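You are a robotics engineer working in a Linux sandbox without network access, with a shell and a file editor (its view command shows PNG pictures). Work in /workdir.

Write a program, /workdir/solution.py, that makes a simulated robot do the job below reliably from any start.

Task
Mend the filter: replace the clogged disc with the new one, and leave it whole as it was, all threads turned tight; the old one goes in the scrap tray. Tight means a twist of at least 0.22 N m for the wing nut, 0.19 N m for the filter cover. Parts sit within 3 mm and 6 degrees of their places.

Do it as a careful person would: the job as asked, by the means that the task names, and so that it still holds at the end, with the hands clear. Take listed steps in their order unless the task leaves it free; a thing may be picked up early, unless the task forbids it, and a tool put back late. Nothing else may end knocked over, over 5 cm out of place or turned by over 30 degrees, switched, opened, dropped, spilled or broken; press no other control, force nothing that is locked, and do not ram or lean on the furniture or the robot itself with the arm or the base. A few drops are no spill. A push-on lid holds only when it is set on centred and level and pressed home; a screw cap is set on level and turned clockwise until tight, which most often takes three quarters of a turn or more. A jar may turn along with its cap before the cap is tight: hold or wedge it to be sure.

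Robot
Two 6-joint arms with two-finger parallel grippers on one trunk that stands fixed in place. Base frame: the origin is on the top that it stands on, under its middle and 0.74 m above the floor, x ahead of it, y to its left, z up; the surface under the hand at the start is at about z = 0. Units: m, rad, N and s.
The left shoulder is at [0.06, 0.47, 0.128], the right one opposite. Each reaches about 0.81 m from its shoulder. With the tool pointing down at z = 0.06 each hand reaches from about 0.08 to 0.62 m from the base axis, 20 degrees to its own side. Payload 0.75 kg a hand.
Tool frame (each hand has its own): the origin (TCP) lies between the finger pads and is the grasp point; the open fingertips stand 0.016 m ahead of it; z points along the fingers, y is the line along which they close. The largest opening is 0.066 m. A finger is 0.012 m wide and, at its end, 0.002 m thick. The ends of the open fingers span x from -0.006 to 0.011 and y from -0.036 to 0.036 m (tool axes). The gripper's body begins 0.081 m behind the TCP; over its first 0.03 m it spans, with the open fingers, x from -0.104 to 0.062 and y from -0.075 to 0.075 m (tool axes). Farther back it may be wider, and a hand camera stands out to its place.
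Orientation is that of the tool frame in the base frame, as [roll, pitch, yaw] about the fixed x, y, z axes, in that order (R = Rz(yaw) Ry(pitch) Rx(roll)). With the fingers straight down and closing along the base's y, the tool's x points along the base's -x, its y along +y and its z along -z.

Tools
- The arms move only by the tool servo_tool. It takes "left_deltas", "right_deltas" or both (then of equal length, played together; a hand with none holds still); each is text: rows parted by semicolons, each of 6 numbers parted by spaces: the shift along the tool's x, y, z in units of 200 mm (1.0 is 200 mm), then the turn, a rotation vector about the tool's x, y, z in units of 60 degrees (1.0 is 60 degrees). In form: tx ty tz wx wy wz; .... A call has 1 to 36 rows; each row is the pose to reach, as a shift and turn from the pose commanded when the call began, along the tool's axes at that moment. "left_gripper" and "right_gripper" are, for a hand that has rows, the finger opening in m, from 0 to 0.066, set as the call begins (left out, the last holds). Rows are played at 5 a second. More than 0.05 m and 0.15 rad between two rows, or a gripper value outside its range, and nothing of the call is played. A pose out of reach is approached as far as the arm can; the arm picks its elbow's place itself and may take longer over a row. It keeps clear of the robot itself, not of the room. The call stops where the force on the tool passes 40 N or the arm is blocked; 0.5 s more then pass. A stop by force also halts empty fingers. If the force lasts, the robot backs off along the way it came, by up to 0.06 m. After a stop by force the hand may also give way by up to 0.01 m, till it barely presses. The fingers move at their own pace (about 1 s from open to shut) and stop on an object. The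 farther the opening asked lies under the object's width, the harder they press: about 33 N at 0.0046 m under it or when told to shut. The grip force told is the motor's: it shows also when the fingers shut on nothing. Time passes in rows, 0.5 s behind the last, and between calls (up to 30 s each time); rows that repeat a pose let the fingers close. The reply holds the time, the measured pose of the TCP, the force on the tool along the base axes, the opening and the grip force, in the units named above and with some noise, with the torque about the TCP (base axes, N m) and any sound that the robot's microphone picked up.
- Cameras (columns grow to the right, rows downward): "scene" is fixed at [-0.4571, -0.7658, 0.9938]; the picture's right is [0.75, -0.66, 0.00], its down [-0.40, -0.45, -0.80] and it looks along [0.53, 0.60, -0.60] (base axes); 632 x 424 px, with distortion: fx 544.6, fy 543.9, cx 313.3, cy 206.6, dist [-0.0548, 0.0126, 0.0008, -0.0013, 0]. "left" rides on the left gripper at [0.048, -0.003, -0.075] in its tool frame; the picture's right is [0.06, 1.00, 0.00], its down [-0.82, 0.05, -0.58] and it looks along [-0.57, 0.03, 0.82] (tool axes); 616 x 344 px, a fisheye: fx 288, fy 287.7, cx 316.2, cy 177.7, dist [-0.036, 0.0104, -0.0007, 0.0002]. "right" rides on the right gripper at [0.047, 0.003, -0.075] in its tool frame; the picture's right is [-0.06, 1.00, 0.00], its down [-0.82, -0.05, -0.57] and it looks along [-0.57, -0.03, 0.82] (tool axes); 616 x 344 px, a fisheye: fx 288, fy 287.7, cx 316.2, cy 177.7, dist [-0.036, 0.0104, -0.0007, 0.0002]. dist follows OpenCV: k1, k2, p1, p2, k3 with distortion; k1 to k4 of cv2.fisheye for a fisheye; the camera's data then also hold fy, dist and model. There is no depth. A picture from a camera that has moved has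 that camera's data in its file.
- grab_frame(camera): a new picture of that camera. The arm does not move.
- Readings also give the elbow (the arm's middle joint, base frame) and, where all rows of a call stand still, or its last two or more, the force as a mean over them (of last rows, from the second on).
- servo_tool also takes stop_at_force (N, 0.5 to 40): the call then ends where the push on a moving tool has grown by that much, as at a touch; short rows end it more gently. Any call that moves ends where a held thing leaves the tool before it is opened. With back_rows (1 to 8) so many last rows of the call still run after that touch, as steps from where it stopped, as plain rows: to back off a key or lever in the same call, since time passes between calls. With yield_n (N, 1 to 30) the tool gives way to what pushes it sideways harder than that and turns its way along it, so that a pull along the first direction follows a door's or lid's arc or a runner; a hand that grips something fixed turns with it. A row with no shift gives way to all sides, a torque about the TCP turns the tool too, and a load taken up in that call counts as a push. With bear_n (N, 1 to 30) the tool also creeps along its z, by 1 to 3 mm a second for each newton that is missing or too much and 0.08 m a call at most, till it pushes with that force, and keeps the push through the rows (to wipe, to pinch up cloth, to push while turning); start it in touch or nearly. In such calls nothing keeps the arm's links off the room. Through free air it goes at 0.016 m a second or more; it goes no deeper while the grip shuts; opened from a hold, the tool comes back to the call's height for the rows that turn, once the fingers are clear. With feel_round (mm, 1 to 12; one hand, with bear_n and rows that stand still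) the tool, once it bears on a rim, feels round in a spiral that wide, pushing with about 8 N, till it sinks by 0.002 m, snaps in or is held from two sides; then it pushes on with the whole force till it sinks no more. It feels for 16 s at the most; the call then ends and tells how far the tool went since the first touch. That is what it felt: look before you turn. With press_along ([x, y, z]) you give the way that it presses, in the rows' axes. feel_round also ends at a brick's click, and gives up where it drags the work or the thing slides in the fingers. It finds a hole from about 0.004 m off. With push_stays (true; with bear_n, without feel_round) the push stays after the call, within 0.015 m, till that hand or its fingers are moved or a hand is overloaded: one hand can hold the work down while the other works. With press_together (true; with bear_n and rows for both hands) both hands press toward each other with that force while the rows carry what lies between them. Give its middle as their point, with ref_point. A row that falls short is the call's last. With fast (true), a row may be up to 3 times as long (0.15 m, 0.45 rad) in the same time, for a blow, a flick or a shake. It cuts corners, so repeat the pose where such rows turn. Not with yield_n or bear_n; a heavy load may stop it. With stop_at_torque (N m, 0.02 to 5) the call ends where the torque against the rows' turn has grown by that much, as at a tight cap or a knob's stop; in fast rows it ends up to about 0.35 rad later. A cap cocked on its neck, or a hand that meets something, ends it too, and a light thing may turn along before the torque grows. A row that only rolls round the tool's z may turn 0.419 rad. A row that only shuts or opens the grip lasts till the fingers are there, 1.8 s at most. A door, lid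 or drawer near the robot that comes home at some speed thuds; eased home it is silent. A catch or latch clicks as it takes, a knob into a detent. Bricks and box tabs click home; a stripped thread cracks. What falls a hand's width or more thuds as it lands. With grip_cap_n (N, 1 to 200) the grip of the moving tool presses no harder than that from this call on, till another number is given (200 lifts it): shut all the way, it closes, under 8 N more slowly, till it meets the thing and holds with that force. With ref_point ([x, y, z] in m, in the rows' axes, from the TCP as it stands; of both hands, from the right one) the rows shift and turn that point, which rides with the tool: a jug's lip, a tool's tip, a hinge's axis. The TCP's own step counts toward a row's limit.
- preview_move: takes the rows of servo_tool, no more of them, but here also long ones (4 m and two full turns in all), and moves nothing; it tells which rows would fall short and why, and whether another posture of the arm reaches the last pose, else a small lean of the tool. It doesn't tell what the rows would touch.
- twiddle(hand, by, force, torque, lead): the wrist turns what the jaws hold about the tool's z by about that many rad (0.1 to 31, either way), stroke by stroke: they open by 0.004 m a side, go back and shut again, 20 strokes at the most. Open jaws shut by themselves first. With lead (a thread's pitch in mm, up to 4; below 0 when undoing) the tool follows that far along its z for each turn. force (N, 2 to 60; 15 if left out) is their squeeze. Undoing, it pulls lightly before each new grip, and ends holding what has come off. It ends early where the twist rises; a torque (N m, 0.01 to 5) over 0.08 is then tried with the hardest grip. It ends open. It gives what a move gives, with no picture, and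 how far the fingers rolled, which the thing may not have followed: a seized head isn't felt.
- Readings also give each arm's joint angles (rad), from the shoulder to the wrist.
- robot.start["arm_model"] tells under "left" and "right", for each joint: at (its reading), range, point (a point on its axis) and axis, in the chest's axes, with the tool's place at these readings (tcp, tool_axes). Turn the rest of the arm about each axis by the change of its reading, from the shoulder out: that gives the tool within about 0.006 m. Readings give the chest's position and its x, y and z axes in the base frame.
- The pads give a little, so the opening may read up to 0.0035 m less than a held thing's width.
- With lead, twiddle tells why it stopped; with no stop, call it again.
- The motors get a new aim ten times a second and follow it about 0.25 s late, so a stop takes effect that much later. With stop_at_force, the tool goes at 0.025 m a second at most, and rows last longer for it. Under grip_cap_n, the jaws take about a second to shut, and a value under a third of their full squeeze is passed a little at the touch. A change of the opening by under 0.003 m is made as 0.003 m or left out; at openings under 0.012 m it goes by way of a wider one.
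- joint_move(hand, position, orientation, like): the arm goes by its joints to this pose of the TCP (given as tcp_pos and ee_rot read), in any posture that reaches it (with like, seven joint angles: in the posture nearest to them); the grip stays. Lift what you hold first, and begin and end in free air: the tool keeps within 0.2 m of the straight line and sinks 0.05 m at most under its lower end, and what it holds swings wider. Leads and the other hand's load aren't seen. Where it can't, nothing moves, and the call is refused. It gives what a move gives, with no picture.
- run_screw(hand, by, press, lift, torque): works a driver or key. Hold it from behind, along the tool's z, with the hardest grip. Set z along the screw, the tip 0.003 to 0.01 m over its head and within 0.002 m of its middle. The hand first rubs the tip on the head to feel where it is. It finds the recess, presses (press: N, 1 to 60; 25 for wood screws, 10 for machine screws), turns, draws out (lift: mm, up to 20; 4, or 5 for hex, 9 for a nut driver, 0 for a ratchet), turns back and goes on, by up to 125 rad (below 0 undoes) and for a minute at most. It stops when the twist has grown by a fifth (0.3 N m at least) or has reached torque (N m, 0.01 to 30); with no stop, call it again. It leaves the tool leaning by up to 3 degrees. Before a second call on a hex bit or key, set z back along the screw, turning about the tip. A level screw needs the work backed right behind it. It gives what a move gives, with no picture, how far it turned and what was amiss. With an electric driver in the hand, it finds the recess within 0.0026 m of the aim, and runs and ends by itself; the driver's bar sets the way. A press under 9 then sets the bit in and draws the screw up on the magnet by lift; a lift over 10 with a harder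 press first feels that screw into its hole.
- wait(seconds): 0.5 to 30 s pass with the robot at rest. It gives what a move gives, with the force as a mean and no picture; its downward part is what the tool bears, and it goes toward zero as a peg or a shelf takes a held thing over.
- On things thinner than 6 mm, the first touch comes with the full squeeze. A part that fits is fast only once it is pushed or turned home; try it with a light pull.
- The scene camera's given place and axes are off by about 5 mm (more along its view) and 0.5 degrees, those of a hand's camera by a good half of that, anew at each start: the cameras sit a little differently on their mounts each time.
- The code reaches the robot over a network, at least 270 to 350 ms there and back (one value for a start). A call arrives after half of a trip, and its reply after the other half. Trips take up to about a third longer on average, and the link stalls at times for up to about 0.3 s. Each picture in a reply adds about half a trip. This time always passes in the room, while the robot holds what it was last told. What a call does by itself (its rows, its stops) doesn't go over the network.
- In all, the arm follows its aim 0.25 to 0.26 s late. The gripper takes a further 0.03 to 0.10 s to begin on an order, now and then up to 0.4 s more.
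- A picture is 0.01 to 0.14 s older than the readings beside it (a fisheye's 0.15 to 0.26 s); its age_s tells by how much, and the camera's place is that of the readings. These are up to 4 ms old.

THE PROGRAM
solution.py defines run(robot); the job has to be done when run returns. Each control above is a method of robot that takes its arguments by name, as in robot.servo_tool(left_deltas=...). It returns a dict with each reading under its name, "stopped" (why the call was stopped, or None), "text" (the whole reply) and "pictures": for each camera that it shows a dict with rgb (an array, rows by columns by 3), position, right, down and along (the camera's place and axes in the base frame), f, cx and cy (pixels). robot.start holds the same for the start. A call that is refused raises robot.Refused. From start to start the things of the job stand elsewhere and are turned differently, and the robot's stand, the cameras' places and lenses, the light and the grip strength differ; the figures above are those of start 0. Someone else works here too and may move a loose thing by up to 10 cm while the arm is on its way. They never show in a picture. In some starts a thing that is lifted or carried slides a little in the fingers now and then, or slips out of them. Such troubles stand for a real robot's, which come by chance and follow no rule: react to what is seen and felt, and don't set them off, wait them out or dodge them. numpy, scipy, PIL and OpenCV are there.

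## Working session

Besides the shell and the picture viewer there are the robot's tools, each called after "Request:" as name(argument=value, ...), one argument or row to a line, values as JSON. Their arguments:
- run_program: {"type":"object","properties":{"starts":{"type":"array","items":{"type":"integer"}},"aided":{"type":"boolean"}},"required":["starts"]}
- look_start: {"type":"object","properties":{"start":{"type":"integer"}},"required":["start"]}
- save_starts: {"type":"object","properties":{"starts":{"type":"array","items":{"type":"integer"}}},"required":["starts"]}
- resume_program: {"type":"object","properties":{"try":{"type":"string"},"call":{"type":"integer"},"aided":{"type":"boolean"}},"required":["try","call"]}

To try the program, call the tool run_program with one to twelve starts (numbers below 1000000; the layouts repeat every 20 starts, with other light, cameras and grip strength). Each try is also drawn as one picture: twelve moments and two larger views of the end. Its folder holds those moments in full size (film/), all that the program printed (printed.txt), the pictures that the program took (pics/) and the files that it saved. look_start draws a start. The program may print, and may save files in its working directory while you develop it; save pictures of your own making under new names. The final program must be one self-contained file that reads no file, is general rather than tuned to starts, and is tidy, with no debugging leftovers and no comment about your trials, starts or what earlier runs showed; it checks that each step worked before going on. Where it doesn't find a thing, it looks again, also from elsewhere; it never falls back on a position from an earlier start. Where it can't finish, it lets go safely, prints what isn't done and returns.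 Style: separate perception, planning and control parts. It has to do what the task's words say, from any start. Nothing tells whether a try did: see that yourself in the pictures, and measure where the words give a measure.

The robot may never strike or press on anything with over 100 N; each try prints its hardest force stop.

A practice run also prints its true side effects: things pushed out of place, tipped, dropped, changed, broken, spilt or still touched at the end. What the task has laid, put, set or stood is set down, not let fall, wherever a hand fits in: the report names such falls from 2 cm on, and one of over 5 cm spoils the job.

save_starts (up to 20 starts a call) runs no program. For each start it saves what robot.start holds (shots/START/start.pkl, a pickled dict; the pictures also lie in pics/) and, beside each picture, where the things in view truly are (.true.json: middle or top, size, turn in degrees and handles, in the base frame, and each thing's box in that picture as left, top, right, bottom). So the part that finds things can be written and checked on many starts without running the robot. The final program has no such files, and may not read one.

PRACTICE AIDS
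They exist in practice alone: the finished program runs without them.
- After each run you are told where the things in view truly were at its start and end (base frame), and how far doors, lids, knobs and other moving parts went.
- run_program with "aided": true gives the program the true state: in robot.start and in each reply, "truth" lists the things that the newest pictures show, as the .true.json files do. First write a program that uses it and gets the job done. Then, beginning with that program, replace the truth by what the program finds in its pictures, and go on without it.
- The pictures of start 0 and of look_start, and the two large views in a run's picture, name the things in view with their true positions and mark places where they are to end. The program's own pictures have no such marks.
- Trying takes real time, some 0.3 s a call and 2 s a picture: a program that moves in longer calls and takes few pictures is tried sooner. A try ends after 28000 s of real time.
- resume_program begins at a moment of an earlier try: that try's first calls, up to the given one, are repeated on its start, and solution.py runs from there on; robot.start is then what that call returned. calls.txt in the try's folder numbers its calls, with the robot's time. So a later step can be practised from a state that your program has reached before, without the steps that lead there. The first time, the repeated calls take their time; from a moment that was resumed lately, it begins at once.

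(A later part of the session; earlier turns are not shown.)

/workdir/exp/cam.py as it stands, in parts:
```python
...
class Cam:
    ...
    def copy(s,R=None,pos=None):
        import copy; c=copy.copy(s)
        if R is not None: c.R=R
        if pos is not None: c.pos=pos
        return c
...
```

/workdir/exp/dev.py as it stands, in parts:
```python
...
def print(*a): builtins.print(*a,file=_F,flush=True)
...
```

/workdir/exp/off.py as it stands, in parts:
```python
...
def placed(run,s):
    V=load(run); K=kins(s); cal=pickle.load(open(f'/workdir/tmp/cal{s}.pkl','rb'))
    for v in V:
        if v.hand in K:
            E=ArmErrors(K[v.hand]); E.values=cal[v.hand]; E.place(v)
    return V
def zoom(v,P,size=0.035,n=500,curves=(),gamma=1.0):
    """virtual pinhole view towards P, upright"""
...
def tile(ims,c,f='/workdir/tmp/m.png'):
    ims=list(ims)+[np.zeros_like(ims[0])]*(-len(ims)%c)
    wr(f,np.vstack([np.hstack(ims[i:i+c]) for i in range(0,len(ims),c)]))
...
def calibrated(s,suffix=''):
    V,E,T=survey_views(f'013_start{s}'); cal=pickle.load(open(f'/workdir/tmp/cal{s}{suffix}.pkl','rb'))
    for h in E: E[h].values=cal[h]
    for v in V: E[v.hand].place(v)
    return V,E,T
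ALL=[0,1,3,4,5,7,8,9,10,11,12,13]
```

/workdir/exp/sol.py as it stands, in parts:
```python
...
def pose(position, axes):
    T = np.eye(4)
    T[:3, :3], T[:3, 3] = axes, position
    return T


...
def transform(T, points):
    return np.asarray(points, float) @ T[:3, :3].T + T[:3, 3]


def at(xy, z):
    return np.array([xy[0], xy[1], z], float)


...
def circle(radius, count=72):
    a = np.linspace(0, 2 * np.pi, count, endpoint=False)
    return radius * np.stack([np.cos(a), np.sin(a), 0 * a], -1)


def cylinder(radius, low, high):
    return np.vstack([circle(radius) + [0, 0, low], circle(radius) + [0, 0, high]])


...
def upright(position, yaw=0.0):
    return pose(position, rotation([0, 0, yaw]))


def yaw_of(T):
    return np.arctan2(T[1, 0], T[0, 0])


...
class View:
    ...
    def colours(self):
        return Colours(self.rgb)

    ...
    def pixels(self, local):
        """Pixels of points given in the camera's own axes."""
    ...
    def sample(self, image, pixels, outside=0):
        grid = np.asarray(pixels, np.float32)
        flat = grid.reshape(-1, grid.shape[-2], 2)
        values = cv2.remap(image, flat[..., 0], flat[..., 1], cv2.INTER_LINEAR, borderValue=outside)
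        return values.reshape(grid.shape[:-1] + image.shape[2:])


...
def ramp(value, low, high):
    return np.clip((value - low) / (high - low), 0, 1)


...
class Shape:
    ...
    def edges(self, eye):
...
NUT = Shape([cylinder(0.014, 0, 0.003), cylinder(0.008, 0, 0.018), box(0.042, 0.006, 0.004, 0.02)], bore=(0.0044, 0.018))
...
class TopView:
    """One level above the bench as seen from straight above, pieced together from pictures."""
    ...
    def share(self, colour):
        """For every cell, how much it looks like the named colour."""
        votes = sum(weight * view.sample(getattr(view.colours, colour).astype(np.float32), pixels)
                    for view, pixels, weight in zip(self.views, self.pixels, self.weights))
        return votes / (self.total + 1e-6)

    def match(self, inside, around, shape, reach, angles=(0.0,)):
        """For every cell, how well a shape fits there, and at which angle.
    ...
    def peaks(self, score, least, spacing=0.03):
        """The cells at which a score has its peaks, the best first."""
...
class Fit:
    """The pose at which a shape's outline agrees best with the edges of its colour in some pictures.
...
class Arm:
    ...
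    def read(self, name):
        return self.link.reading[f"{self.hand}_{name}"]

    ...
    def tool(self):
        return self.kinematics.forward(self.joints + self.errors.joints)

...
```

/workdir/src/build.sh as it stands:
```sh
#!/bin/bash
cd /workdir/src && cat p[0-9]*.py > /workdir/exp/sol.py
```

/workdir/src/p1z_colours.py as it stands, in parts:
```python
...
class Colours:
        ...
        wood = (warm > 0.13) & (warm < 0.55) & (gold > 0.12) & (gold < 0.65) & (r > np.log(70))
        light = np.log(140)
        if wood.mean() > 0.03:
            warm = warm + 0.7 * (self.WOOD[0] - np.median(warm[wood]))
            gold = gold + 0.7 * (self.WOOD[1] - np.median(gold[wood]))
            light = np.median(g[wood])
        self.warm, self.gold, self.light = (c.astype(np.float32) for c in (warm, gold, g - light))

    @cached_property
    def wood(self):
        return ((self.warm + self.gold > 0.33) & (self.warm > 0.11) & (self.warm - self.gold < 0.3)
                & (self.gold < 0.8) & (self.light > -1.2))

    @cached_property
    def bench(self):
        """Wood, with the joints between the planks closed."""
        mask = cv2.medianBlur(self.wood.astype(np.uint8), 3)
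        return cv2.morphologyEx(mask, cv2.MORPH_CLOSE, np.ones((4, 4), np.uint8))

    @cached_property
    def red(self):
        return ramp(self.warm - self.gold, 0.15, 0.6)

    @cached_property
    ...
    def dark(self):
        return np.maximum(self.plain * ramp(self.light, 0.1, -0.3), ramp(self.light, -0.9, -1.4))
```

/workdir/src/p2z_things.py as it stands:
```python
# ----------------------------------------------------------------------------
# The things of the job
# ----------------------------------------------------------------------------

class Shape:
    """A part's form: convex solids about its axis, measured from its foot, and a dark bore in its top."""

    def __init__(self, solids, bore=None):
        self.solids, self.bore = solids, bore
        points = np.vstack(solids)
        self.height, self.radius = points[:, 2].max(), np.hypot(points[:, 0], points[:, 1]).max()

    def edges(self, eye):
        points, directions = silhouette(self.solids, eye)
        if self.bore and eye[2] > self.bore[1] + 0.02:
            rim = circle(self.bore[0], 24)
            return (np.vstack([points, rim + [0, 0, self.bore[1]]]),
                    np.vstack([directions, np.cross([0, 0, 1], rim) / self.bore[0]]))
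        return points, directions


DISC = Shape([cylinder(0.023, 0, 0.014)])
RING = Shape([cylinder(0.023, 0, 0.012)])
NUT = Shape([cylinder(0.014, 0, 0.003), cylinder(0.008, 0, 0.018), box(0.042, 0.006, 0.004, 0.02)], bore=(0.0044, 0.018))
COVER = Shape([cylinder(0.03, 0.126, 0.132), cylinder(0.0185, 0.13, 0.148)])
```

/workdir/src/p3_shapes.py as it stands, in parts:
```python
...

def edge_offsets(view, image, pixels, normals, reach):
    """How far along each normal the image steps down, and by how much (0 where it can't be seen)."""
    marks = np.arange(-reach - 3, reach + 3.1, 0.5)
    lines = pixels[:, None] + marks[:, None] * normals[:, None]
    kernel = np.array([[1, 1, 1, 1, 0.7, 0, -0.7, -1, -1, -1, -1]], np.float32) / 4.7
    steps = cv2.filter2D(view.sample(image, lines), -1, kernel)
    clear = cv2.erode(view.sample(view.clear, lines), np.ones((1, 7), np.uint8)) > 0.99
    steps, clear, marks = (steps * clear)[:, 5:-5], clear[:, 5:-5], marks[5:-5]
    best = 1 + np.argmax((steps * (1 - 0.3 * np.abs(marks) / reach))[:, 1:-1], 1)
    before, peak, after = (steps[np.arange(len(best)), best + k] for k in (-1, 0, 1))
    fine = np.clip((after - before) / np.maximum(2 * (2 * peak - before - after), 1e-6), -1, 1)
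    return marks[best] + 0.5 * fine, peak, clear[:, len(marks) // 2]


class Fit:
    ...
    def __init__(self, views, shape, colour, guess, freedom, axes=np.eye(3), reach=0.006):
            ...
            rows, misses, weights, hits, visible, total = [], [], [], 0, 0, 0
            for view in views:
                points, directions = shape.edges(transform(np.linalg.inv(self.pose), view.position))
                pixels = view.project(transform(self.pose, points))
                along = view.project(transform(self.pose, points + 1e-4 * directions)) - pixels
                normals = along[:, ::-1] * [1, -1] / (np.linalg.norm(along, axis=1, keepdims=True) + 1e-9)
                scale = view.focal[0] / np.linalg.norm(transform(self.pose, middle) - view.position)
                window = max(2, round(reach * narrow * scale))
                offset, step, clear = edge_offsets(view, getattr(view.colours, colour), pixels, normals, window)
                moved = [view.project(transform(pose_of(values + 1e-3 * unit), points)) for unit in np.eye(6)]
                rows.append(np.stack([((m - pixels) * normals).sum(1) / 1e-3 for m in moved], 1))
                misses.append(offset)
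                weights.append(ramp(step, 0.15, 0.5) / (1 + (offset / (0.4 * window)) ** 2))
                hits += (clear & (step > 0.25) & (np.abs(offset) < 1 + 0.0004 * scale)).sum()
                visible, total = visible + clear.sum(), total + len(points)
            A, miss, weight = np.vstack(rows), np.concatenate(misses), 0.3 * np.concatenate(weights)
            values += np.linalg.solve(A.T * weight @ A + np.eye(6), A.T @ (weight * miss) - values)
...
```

View /workdir/tmp/m.png

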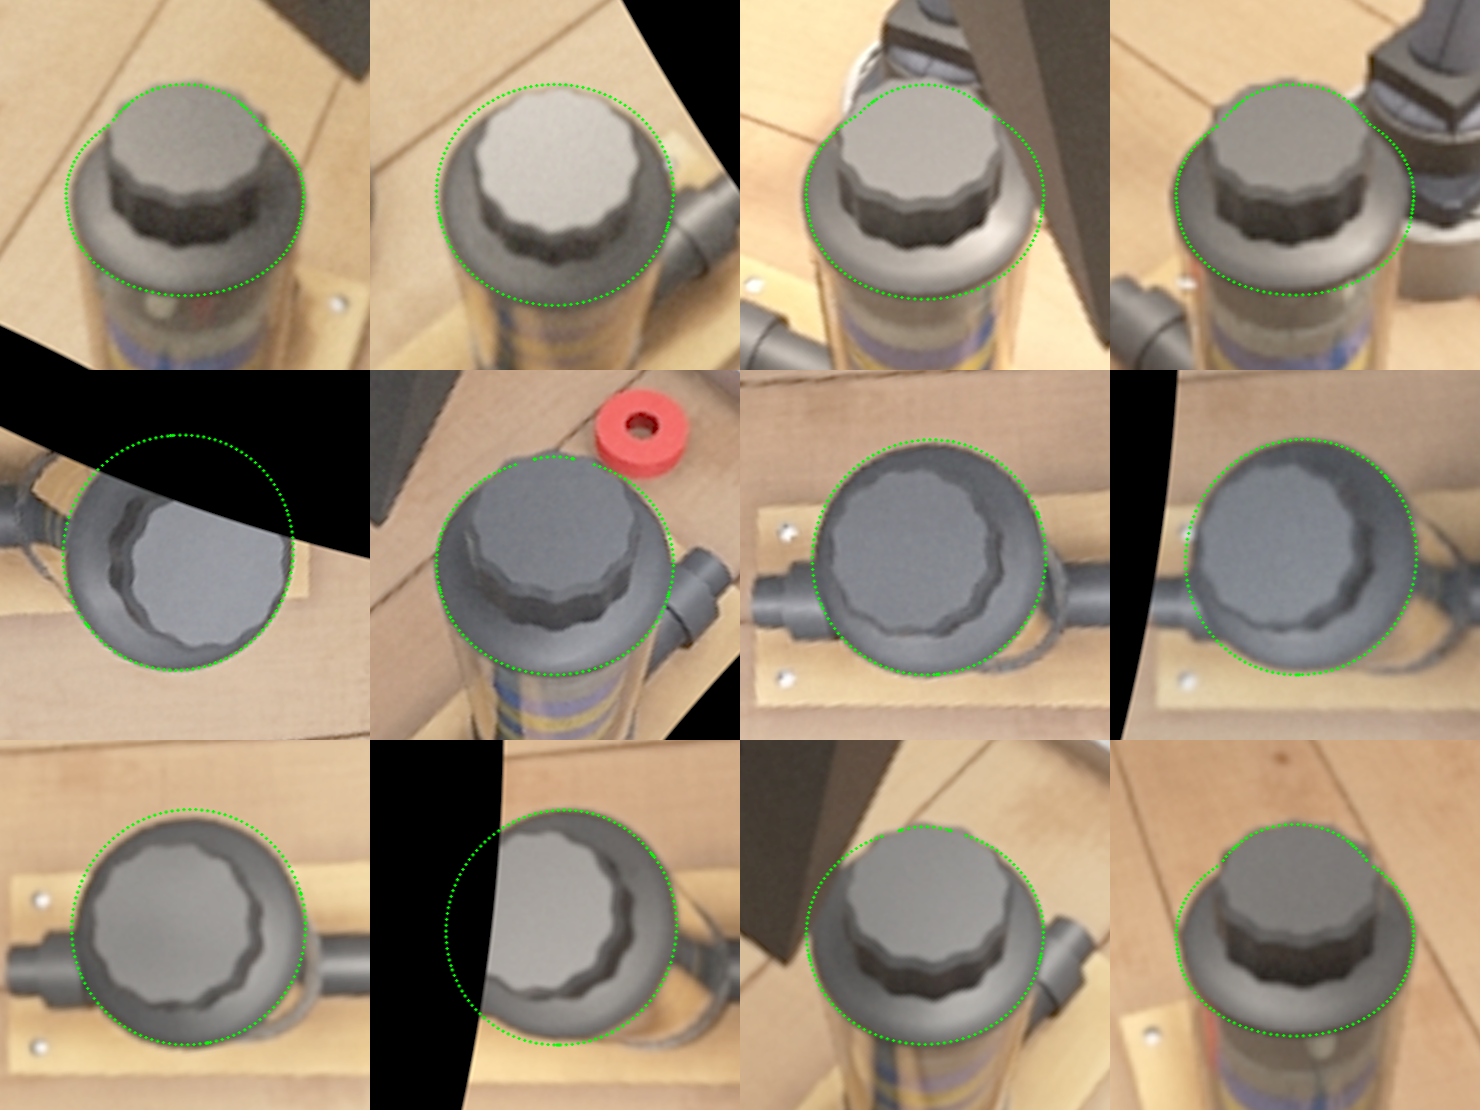

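```bash
cd /workdir/src; python - <<'E'
s=open('p2z_things.py').read()
s=s[:s.index('COVER = ')]+'''COVER = Shape([np.vstack([cylinder(0.0283, 0.125, 0.127), circle(0.02) + [0, 0, 0.133]]),
               np.vstack([cylinder(0.0185, 0.13, 0.146), circle(0.017) + [0, 0, 0.148]])])


'''
open('p2z_things.py','w').write(s)
E
./build.sh; cd ../exp; cat > t.py <<'E'
from off import *
ims=[]
def filter_shape(x,y):
    d=np.minimum(np.maximum(np.abs(x)-0.1,np.abs(y)-0.015),np.hypot(x,y)-0.031)
    return d<-0.003,(d>0.008)&(d<0.035)
for s in ALL:
    V,E,T=calibrated(s,'_0'); c=T['filter cover']['centre']
    t=time.time()
    top=TopView(V,0.025); wood=top.share('wood')
    sc,an=top.match(top.share('dark'),wood,filter_shape,0.14,np.radians(np.arange(0,180,6)))
    high=TopView(V,0.18)
    s2,_=high.match(high.share('dark'),high.share('wood'),lambda x,y:(np.hypot(x,y)<0.025,np.abs(np.hypot(x,y)-0.05)<0.012),0.07)
    out=[]
    for cell in top.peaks(sc*s2,0.03)[:3]:
        g=upright(at(top.grid[cell],0.05))
        f=Fit(V,COVER,'dark',g,[0.01,0.01,0.002,0,0,0],reach=0.012)
        out.append(f'{(top.grid[cell]-c)[:2]*1000} a={np.degrees(an[cell]):.0f} {sc[cell]:.2f} {s2[cell]:.2f} q={f.quality:.2f} {(f.pose[:3,3]-at(c,0.05))*1000}')
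    print(s,f'{time.time()-t:.1f}',*out,sep=' | ')
    V,E,T=calibrated(s); g=TopView(V,0.0)
    ims.append(np.dstack([g.share('bench'),g.share('plain'),g.seen*0.3])[::-1,::-1]*255)
tile([cv2.resize(i.astype(np.uint8),None,fx=.85,fy=.85) for i in ims],3)
E
python t.py
```

```text
0 | 4.6 | [-8. -2.] a=90 0.58 0.74 q=0.63 [-9.43 -3.39 -1.36] | [-172.  416.] a=66 0.57 0.29 q=0.06 [-166.54  399.39   -0.52] | [-164. -416.] a=102 0.48 0.26 q=0.07 [-154.11 -415.13    0.44]
1 | 4.2 | [4. 0.] a=90 0.66 0.84 q=0.66 [ 2.39 -0.82 -0.18] | [-112.  378.] a=72 0.59 0.30 q=0.06 [-108.07  372.64   -0.11] | [-104. -448.] a=156 0.38 0.25 q=0.08 [ -99.58 -439.21   -0.22]
3 | 3.8 | [0. 0.] a=90 0.61 0.78 q=0.81 [-1.29 -0.6   0.02] | [-166.  418.] a=66 0.57 0.29 q=0.04 [-158.37  422.49    0.33] | [-156. -410.] a=150 0.42 0.33 q=0.08 [-150.16 -412.7     0.27]
4 | 3.6 | [-2. -2.] a=90 0.52 0.61 q=0.82 [-2.47  1.68 -0.56] | [-20. 370.] a=72 0.55 0.29 q=0.07 [ -4.51 367.95   0.57] | [-88. 424.] a=60 0.30 0.50 q=0.18 [-93.16 425.61   4.8 ]
5 | 8.0 | [ 4. -2.] a=90 0.65 0.74 q=0.72 [ 2.76 -3.17  0.19] | [-130.  424.] a=48 0.53 0.33 q=0.13 [-136.44  420.35    1.72] | [-108. -416.] a=102 0.50 0.29 q=0.07 [-102.32 -415.5     0.65]
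7 | 7.4 | [ 2. -2.] a=90 0.62 0.71 q=0.75 [ 0.66  1.   -0.23] | [-66. 380.] a=72 0.58 0.34 q=0.07 [-64.17 377.29  -0.18] | [-132.  422.] a=60 0.32 0.43 q=0.22 [-145.65  423.23    0.34]
8 | 7.7 | [8. 2.] a=90 0.60 0.72 q=0.68 [ 8.52  1.23 -0.87] | [-82. 422.] a=48 0.53 0.34 q=0.12 [-87.13 421.18   1.09] | [-126.  472.] a=60 0.33 0.47 q=0.23 [-134.01  477.4     1.52]
9 | 7.7 | [2. 4.] a=90 0.68 0.80 q=0.73 [ 1.1   3.01 -0.01] | [-118.  368.] a=72 0.56 0.29 q=0.07 [-135.13  378.26   -0.63] | [-212.  512.] a=168 0.32 0.35 q=0.16 [-222.72  509.93    0.12]
10 | 6.0 | [0. 0.] a=90 0.66 0.86 q=0.77 [-1.46 -0.13  0.35] | [-118.  380.] a=72 0.57 0.34 q=0.06 [-118.11  379.17   -0.23] | [ -96. -446.] a=162 0.35 0.29 q=0.05 [ -98.12 -450.35   -0.08]
11 | 4.0 | [ 6. -2.] a=90 0.64 0.78 q=0.67 [ 4.57 -2.92  0.26] | [-106.  374.] a=72 0.57 0.35 q=0.03 [-103.42  370.67    0.13] | [ -94. -446.] a=168 0.32 0.28 q=0.06 [ -98.78 -438.96   -0.49]
12 | 3.9 | [-2.  0.] a=90 0.63 0.83 q=0.72 [-3.69  0.18 -0.35] | [-120.  368.] a=72 0.57 0.31 q=0.06 [-118.2   379.22   -0.08] | [-100. -444.] a=168 0.33 0.25 q=0.09 [-102.63 -435.84   -0.2 ]
13 | 3.7 | [ 0. -2.] a=90 0.64 0.85 q=0.80 [-1.15 -2.79 -0.18] | [-112.  370.] a=72 0.58 0.30 q=0.08 [-100.47  363.54    0.1 ] | [-106. -454.] a=156 0.39 0.26 q=0.05 [-103.85 -464.1     1.55]
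```

View /workdir/tmp/m.png

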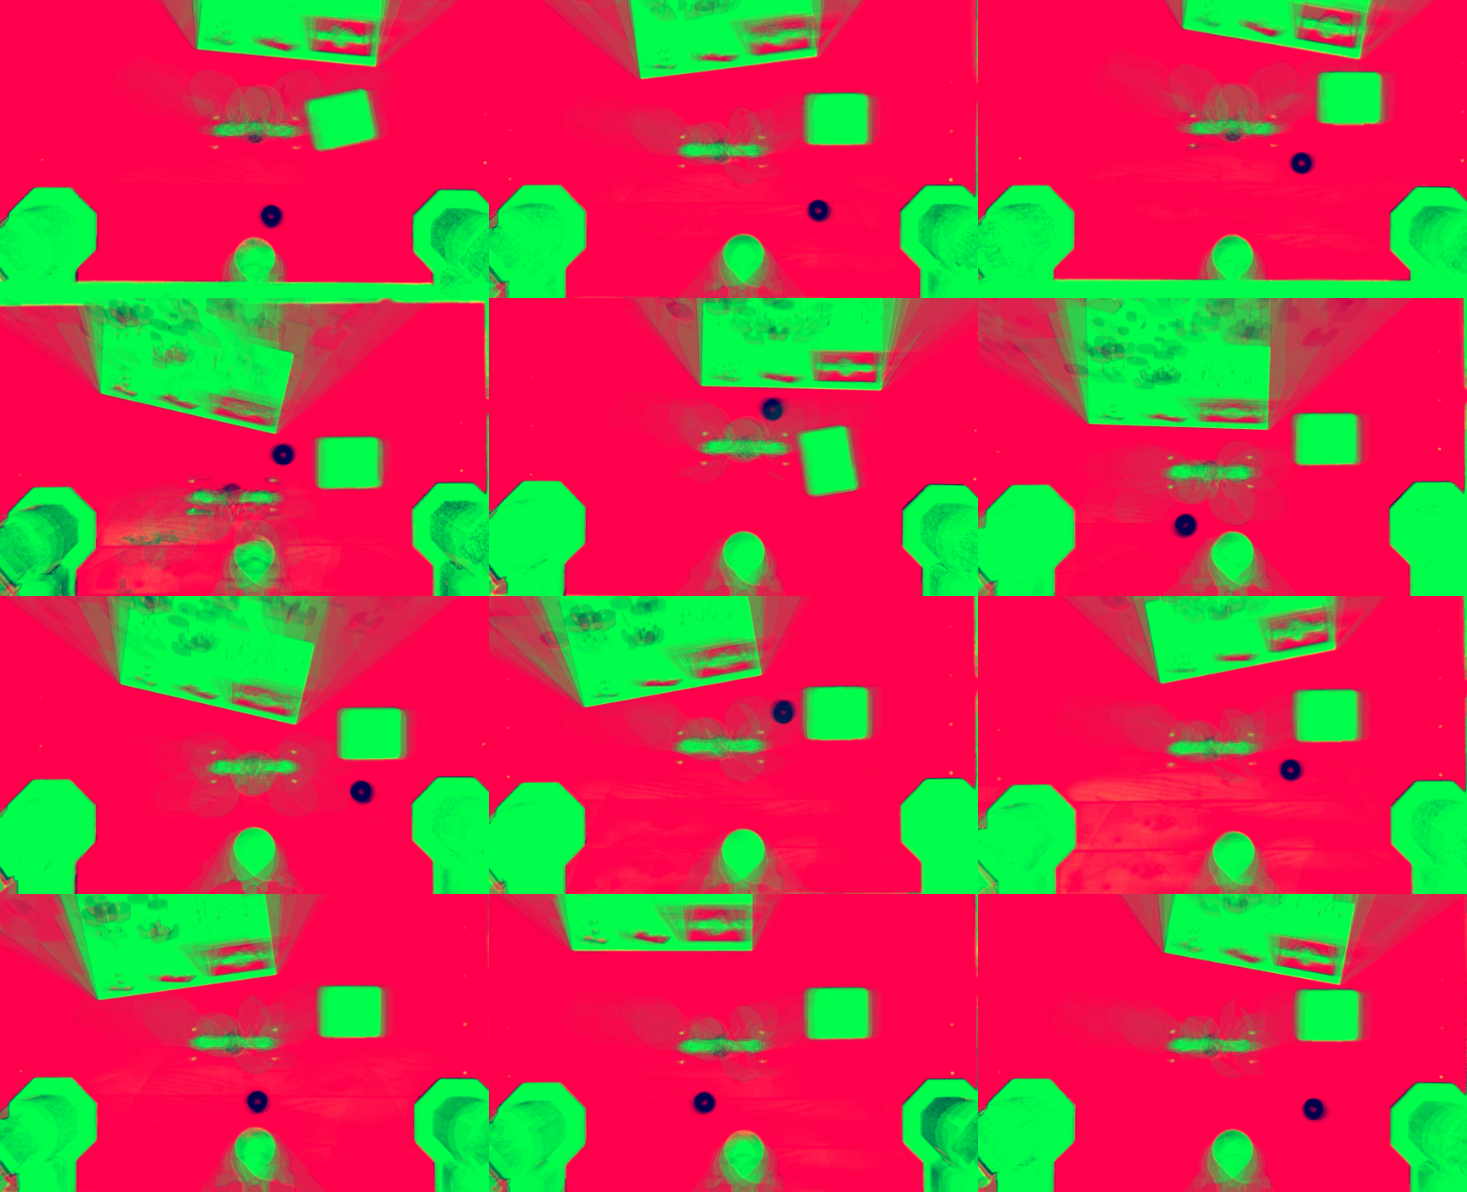

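```bash
cd /workdir/exp; cat > t.py <<'E'
from off import *
ims=[]
for run in ('008','009','010','011','012'):
    try: V=placed(run+'_start15',15)
    except Exception as e: print(run,e); continue
    for v in V:
        if v.hand=='scene': continue
        T={t['name']:t for t in v.truth or [] if 'centre' in t}
        print(run,v.i,v.hand,v.tool[:3,3]*1000,v.read[v.hand+'_grip_width'],{k:T[k]['centre'] for k in T if k in('wing nut','filter cover')})
        if run in('010','009'): ims.append(cv2.resize(v.rgb,None,fx=.8,fy=.8,interpolation=cv2.INTER_AREA))
print(len(ims))
tile(ims[:15],3)
E
python t.py
```

```text
008 11 right [ 208.53 -120.23  169.86] 0.0659 {'wing nut': [0.24, 0.05, 0.158], 'filter cover': [0.24, 0.05, 0.132]}
008 14 right [ 208.53 -120.23  169.86] 0.0659 {'wing nut': [0.24, 0.05, 0.158], 'filter cover': [0.24, 0.05, 0.132]}
008 18 right [ 208.53 -120.23  169.86] 0.0659 {'wing nut': [0.24, 0.05, 0.158], 'filter cover': [0.24, 0.05, 0.133]}
008 21 right [ 208.53 -120.23  169.86] 0.0659 {'wing nut': [0.24, 0.05, 0.158], 'filter cover': [0.24, 0.05, 0.133]}
008 30 left [239.8   53.09 236.76] 0.0602 {'wing nut': [0.24, 0.05, 0.158], 'filter cover': [0.24, 0.05, 0.133]}
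008 34 left [239.54  52.53 208.89] 0.0602 {'wing nut': [0.24, 0.05, 0.158], 'filter cover': [0.24, 0.05, 0.133]}
008 36 right [ 208.53 -120.23  169.86] 0.0659 {'wing nut': [0.24, 0.05, 0.158], 'filter cover': [0.24, 0.05, 0.133]}
008 39 left [240.57  52.85 209.55] 0.0374 {'wing nut': [0.24, 0.05, 0.158], 'filter cover': [0.241, 0.05, 0.133]}
008 41 right [ 208.53 -120.23  169.86] 0.0659 {'wing nut': [0.24, 0.05, 0.158], 'filter cover': [0.241, 0.05, 0.133]}
008 44 right [ 208.53 -120.23  169.86] 0.0659 {'wing nut': [0.24, 0.05, 0.158], 'filter cover': [0.239, 0.05, 0.151]}
008 47 right [ 208.53 -120.23  169.86] 0.0659 {'wing nut': [0.24, 0.05, 0.158], 'filter cover': [0.239, 0.051, 0.183]}
008 50 right [ 208.53 -120.23  169.86] 0.0659 {'wing nut': [0.24, 0.05, 0.158], 'filter cover': [0.239, 0.05, 0.226]}
008 53 right [ 208.53 -120.23  169.86] 0.0659 {'wing nut': [0.24, 0.05, 0.158], 'filter cover': [0.238, 0.05, 0.264]}
008 55 left [237.72  52.76 339.97] 0.0374 {'wing nut': [0.24, 0.05, 0.158], 'filter cover': [0.238, 0.05, 0.264]}
008 59 left [140.06 270.65 170.74] 0.0374 {'wing nut': [0.24, 0.05, 0.158], 'filter cover': [0.139, 0.267, 0.095]}
008 62 left [140.25 269.84 150.26] 0.0374 {'wing nut': [0.24, 0.05, 0.158], 'filter cover': [0.139, 0.266, 0.074]}
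008 65 left [140.75 269.93 150.29] 0.0604 {'wing nut': [0.24, 0.05, 0.158], 'filter cover': [0.139, 0.264, 0.074]}
008 68 left [139.79 268.46 251.71] 0.0604 {'wing nut': [0.24, 0.05, 0.158], 'filter cover': [0.139, 0.264, 0.074]}
008 73 left [240.06  50.56 238.04] 0.0604 {'wing nut': [0.24, 0.05, 0.158], 'filter cover': [0.139, 0.264, 0.074]}
008 80 left [240.41  49.54 200.72] 0.0604 {'wing nut': [0.24, 0.05, 0.158], 'filter cover': [0.139, 0.264, 0.074]}
008 82 right [ 208.54 -120.21  169.89] 0.0659 {'wing nut': [0.24, 0.05, 0.158], 'filter cover': [0.139, 0.264, 0.074]}
009 4 left [240.13  50.46 200.92] 0.0604 {'wing nut': [0.24, 0.05, 0.158], 'filter cover': [0.139, 0.264, 0.074]}
009 12 left [239.83  50.37 171.16] 0.0409 {'wing nut': [0.24, 0.05, 0.158], 'filter cover': [0.139, 0.264, 0.074]}
010 4 left [240.13  50.46 200.92] 0.0604 {'wing nut': [0.24, 0.05, 0.158], 'filter cover': [0.139, 0.264, 0.074]}
010 11 left [239.89  50.26 170.86] 0.0409 {'wing nut': [0.24, 0.05, 0.158], 'filter cover': [0.139, 0.264, 0.074]}
010 101 left [239.62  49.77 190.98] 0.0409 {'wing nut': [0.239, 0.05, 0.176], 'filter cover': [0.139, 0.264, 0.074]}
010 103 right [ 208.64 -120.21  169.89] 0.0659 {'wing nut': [0.239, 0.05, 0.176], 'filter cover': [0.139, 0.264, 0.074]}
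010 106 left [239.25  50.21 218.85] 0.0409 {'wing nut': [0.24, 0.05, 0.204], 'filter cover': [0.139, 0.264, 0.074]}
010 108 right [ 208.64 -120.21  169.89] 0.0659 {'wing nut': [0.24, 0.05, 0.204], 'filter cover': [0.139, 0.264, 0.074]}
011 2 left [239.38  50.31 218.76] 0.0409 {'wing nut': [0.24, 0.05, 0.204], 'filter cover': [0.139, 0.264, 0.074]}
012 6 left [138.23 267.14 181.24] 0.0657 {'wing nut': [0.24, 0.05, 0.158], 'filter cover': [0.139, 0.264, 0.074]}
012 10 left [138.38 267.08 149.22] 0.0374 {'wing nut': [0.24, 0.05, 0.158], 'filter cover': [0.138, 0.264, 0.074]}
012 19 left [238.52  55.77 336.32] 0.0374 {'wing nut': [0.24, 0.05, 0.158], 'filter cover': [0.239, 0.055, 0.261]}
012 21 right [ 208.64 -120.21  169.89] 0.0659 {'wing nut': [0.24, 0.05, 0.158], 'filter cover': [0.239, 0.055, 0.261]}
012 30 right [ 208.64 -120.21  169.89] 0.0659 {'wing nut': [0.24, 0.05, 0.158], 'filter cover': [0.24, 0.05, 0.133]}
012 33 right [ 208.64 -120.21  169.89] 0.0659 {'wing nut': [0.24, 0.05, 0.158], 'filter cover': [0.24, 0.05, 0.133]}
8
```

View /workdir/tmp/m.png

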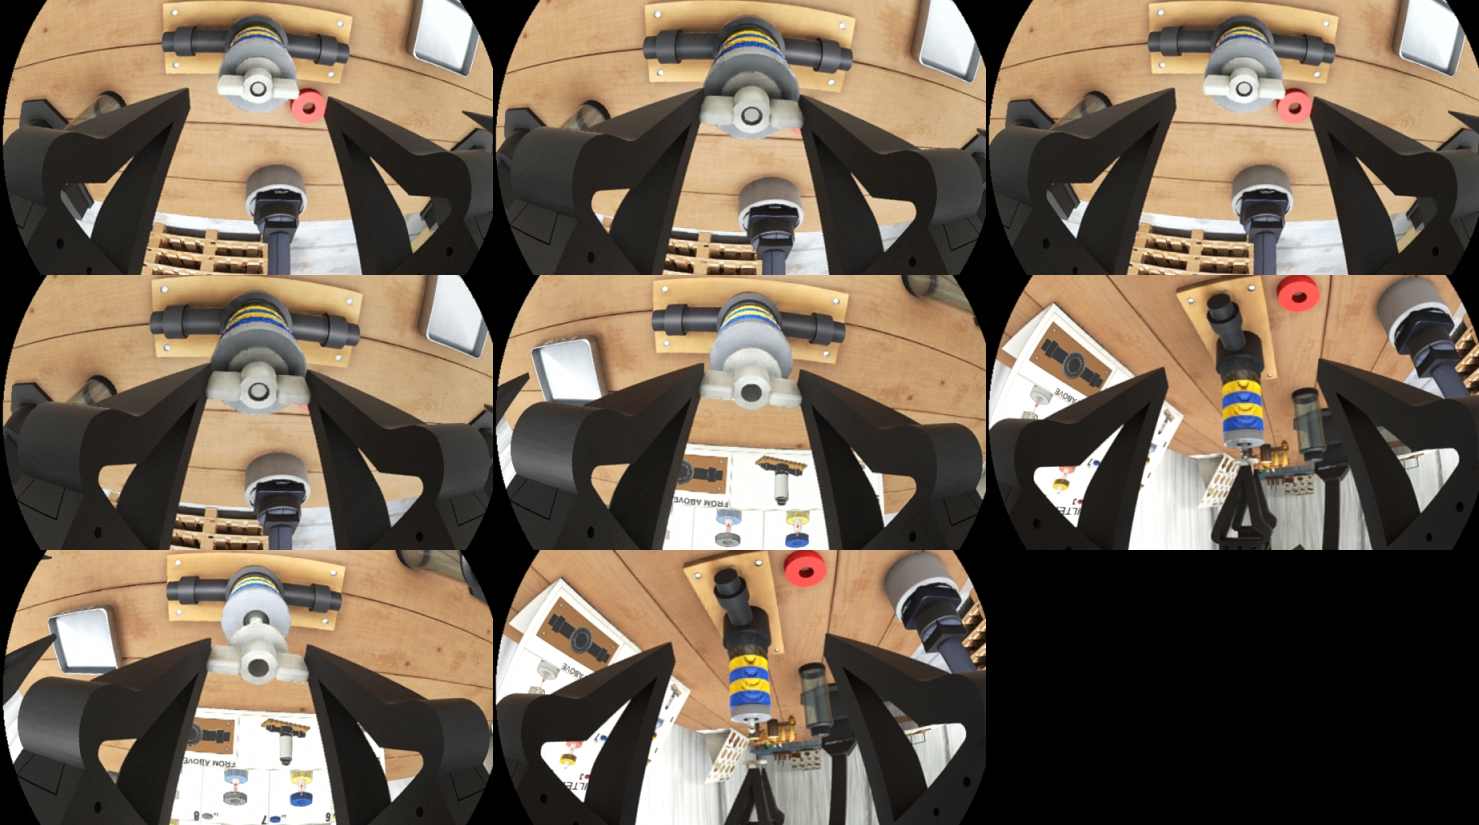

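```bash
cd /workdir/exp; cat > t.py <<'E'
from off import *
import copy
ims=[]
V={(r,v.i):v for r in('008','010') for v in placed(r+'_start15',15)}
for key,z in ((('008',73),.158),(('008',80),.158),(('010',101),.176),(('010',106),.18)):
    v=V[key]; c=v.colours; P=[0.24,0.05,z]
    ims.append(zoom(v,P,0.035,370))
    for img in (ramp(c.warm+c.gold,-0.25,0.35),ramp(c.light,-0.8,0.8),ramp(c.gold,-0.15,0.2)):
        w=copy.copy(v); w.rgb=(np.dstack([img]*3)*255).astype(np.uint8); ims.append(zoom(w,P,0.035,370))
tile(ims,4)
E
python t.py
```

```text
(no output)
```

View /workdir/tmp/m.png

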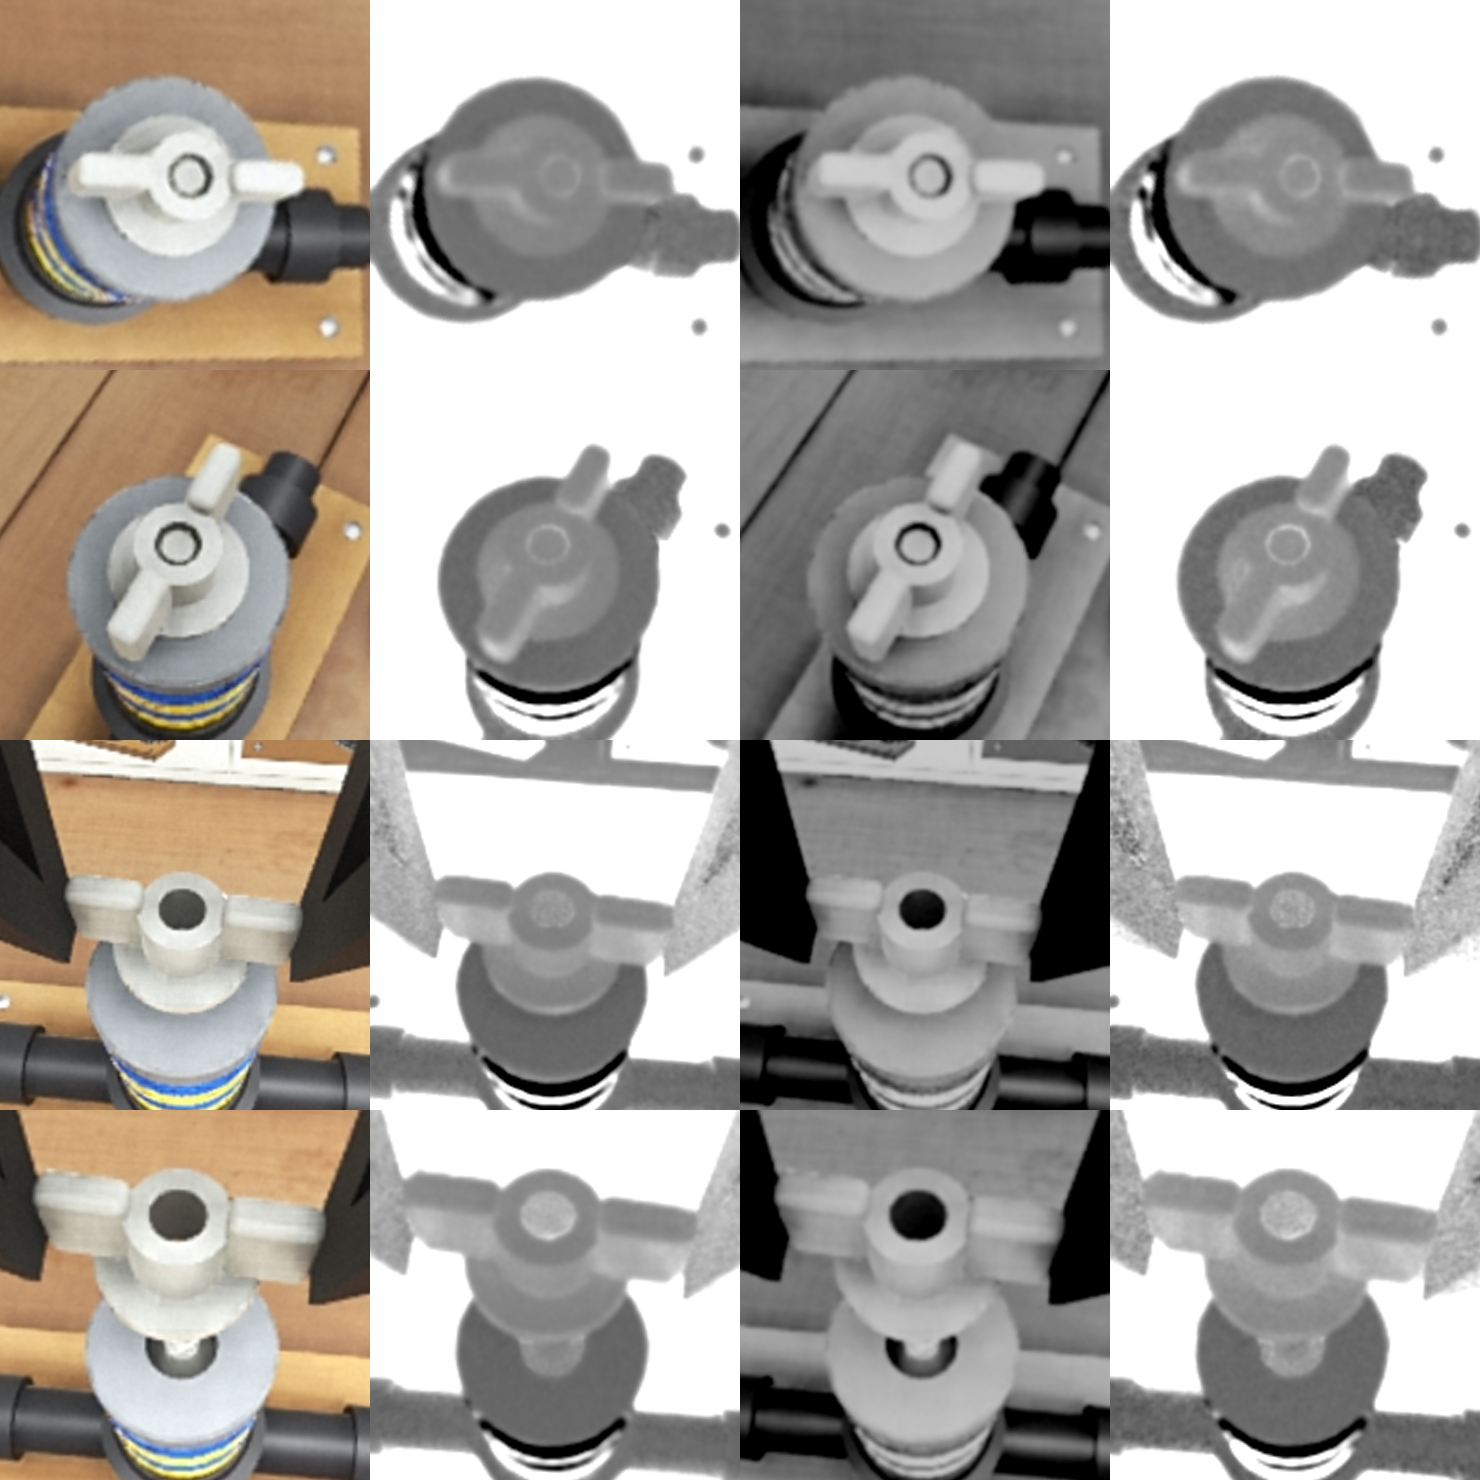

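```bash
cd /workdir/src; python - <<'E'
s=open('p1z_colours.py').read()
s=s.replace('''    @cached_property
    def wood(self):''','''    @cached_property
    def tones(self):
        """Three channels in which a step of equal size is about equally easy to see."""
        weight = ramp(self.light, -2.5, -1.0)
        return np.dstack([self.light, 2.5 * weight * (self.warm + self.gold), 1.5 * weight * (self.warm - self.gold)])

    @cached_property
    def wood(self):''')
s+='''    @cached_property
    def dull(self):
        return ramp(self.light, -0.2, -0.6) * (1 - np.maximum(self.yellow, self.blue)) * (1 - self.red)


'''
s=s.replace("ramp(self.light, -0.9, -1.4))\n\n\n","ramp(self.light, -0.9, -1.4))\n\n")
open('p1z_colours.py','w').write(s)
s=open('p3_shapes.py').read()
a=s.index('def edge_offsets'); b=s.index('    clear = cv2.erode(view.sample(view.clear')
s=s[:a]+'''def edge_offsets(view, colour, pixels, normals, reach):
    """How far along each normal a patch of the colour ends, how plainly, and whether that place is in view."""
    marks = np.arange(-reach - 3, reach + 3.1, 0.5)
    lines = pixels[:, None] + marks[:, None] * normals[:, None]
    kernel = np.array([[1, 1, 1, 1, 0.7, 0, -0.7, -1, -1, -1, -1]], np.float32) / 4.7
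    likeness = view.sample(getattr(view.colours, colour), lines)
    inside = cv2.filter2D(likeness, -1, np.maximum(kernel, 0))
    contrast = np.linalg.norm(cv2.filter2D(view.sample(view.colours.tones, lines), -1, kernel), axis=-1)
    steps = np.maximum(cv2.filter2D(likeness, -1, kernel), 0.7 * inside * contrast / (contrast + 0.3))
'''+s[b:]
s=s.replace("edge_offsets(view, getattr(view.colours, colour), pixels","edge_offsets(view, colour, pixels")
open('p3_shapes.py','w').write(s)
E
tail -30 p1z_colours.py | cat -A | grep -n '^\$' | head; ./build.sh; cd ../exp; cat > t.py <<'E'
from off import *
ims=[]
V={(r,v.i):v for r in('008','010','012') for v in placed(r+'_start15',15)}
for v in V.values():
    if v.hand!='scene': v.width=v.read[v.hand+'_grip_width']
for key,z in ((('008',73),.148),(('008',80),.148),(('010',4),.148),(('010',11),.148),(('010',101),.166),(('010',106),.194)):
    v=V[key]; t=time.time()
    fits=[Fit([v],NUT,'pale',upright([0.242,0.048,z],a),[0.004,0.004,0.002,0,0,0.3],reach=0.005) for a in np.radians(range(0,180,30))]
    f=max(fits,key=lambda f:f.quality)
    print(key,f.pose[:3,3]*1000,np.degrees(yaw_of(f.pose)),np.array([g.quality for g in fits]),time.time()-t)
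    e=transform(f.pose,NUT.edges(transform(np.linalg.inv(f.pose),v.position))[0])
    ims.append(zoom(v,f.pose[:3,3]+[0,0,.01],0.03,370,[e]))
COV=Shape(COVER.solids+[cylinder(0.0295,0,0.014)])
for key in (('008',55),('008',59),('012',19),('012',6),('008',30),('008',39)):
    v=V[key]; c=[t for t in v.truth if t['name']=='filter cover'][0]['centre']
    f=Fit([v],COV,'dark',upright(np.array(c)-[0,0,.074]),[0.004,0.004,0.003,.05,.05,0],reach=0.006)
    print(key,c,f.pose[:3,3]*1000,f.pose[:3,2]*57.3,f.quality)
    e=transform(f.pose,COV.edges(transform(np.linalg.inv(f.pose),v.position))[0])
    ims.append(zoom(v,f.pose[:3,3]+[0,0,.1],0.07,370,[e],0.7))
tile(ims,4)
E
python t.py
```

```text
1:$
5:$
9:$
13:$
17:$
21:$
25:$
29:$
30:$
('008', 73) [240.89  50.31 146.92] 89.99331751866049 [0.54 0.54 0.72 0.99 0.57 0.52] 0.3306257724761963
('008', 80) [241.3   50.28 145.64] 90.47588104020346 [0.35 0.35 0.51 0.99 0.59 0.43] 0.31330394744873047
('010', 4) [240.38  49.98 145.92] 89.69265009162838 [0.44 0.43 0.57 0.91 0.54 0.47] 0.3236987590789795
('010', 11) [239.8   49.91 145.23] 89.90195194385825 [0.32 0.42 0.51 0.84 0.46 0.36] 0.33895206451416016
('010', 101) [240.35  50.53 164.05] 86.28899284309212 [0.47 0.53 0.66 0.97 0.69 0.54] 0.33378076553344727
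('010', 106) [240.39  51.14 192.36] 86.20056105010978 [0.62 0.51 0.61 0.91 0.57 0.49] 0.3299076557159424
('008', 55) [0.238, 0.05, 0.264] [237.56  50.48 190.57] [ 0.35  0.84 57.29] 0.8489208633093526
('008', 59) [0.139, 0.267, 0.095] [139.65 267.41  21.27] [ 0.41  0.93 57.29] 0.8633093525179856
('012', 19) [0.239, 0.055, 0.261] [239.1   57.25 188.16] [ 0.14 -0.83 57.29] 0.8458781362007168
('012', 6) [0.139, 0.264, 0.074] [140.12 266.23   1.34] [ 0.33  0.13 57.3 ] 0.7555555555555555
('008', 30) [0.24, 0.05, 0.133] [240.24  49.91  60.23] [ 0.18  0.68 57.3 ] 0.7555555555555555
('008', 39) [0.241, 0.05, 0.133] [241.49  48.68  60.25] [-0.04  1.37 57.28] 0.7194244604316546
```

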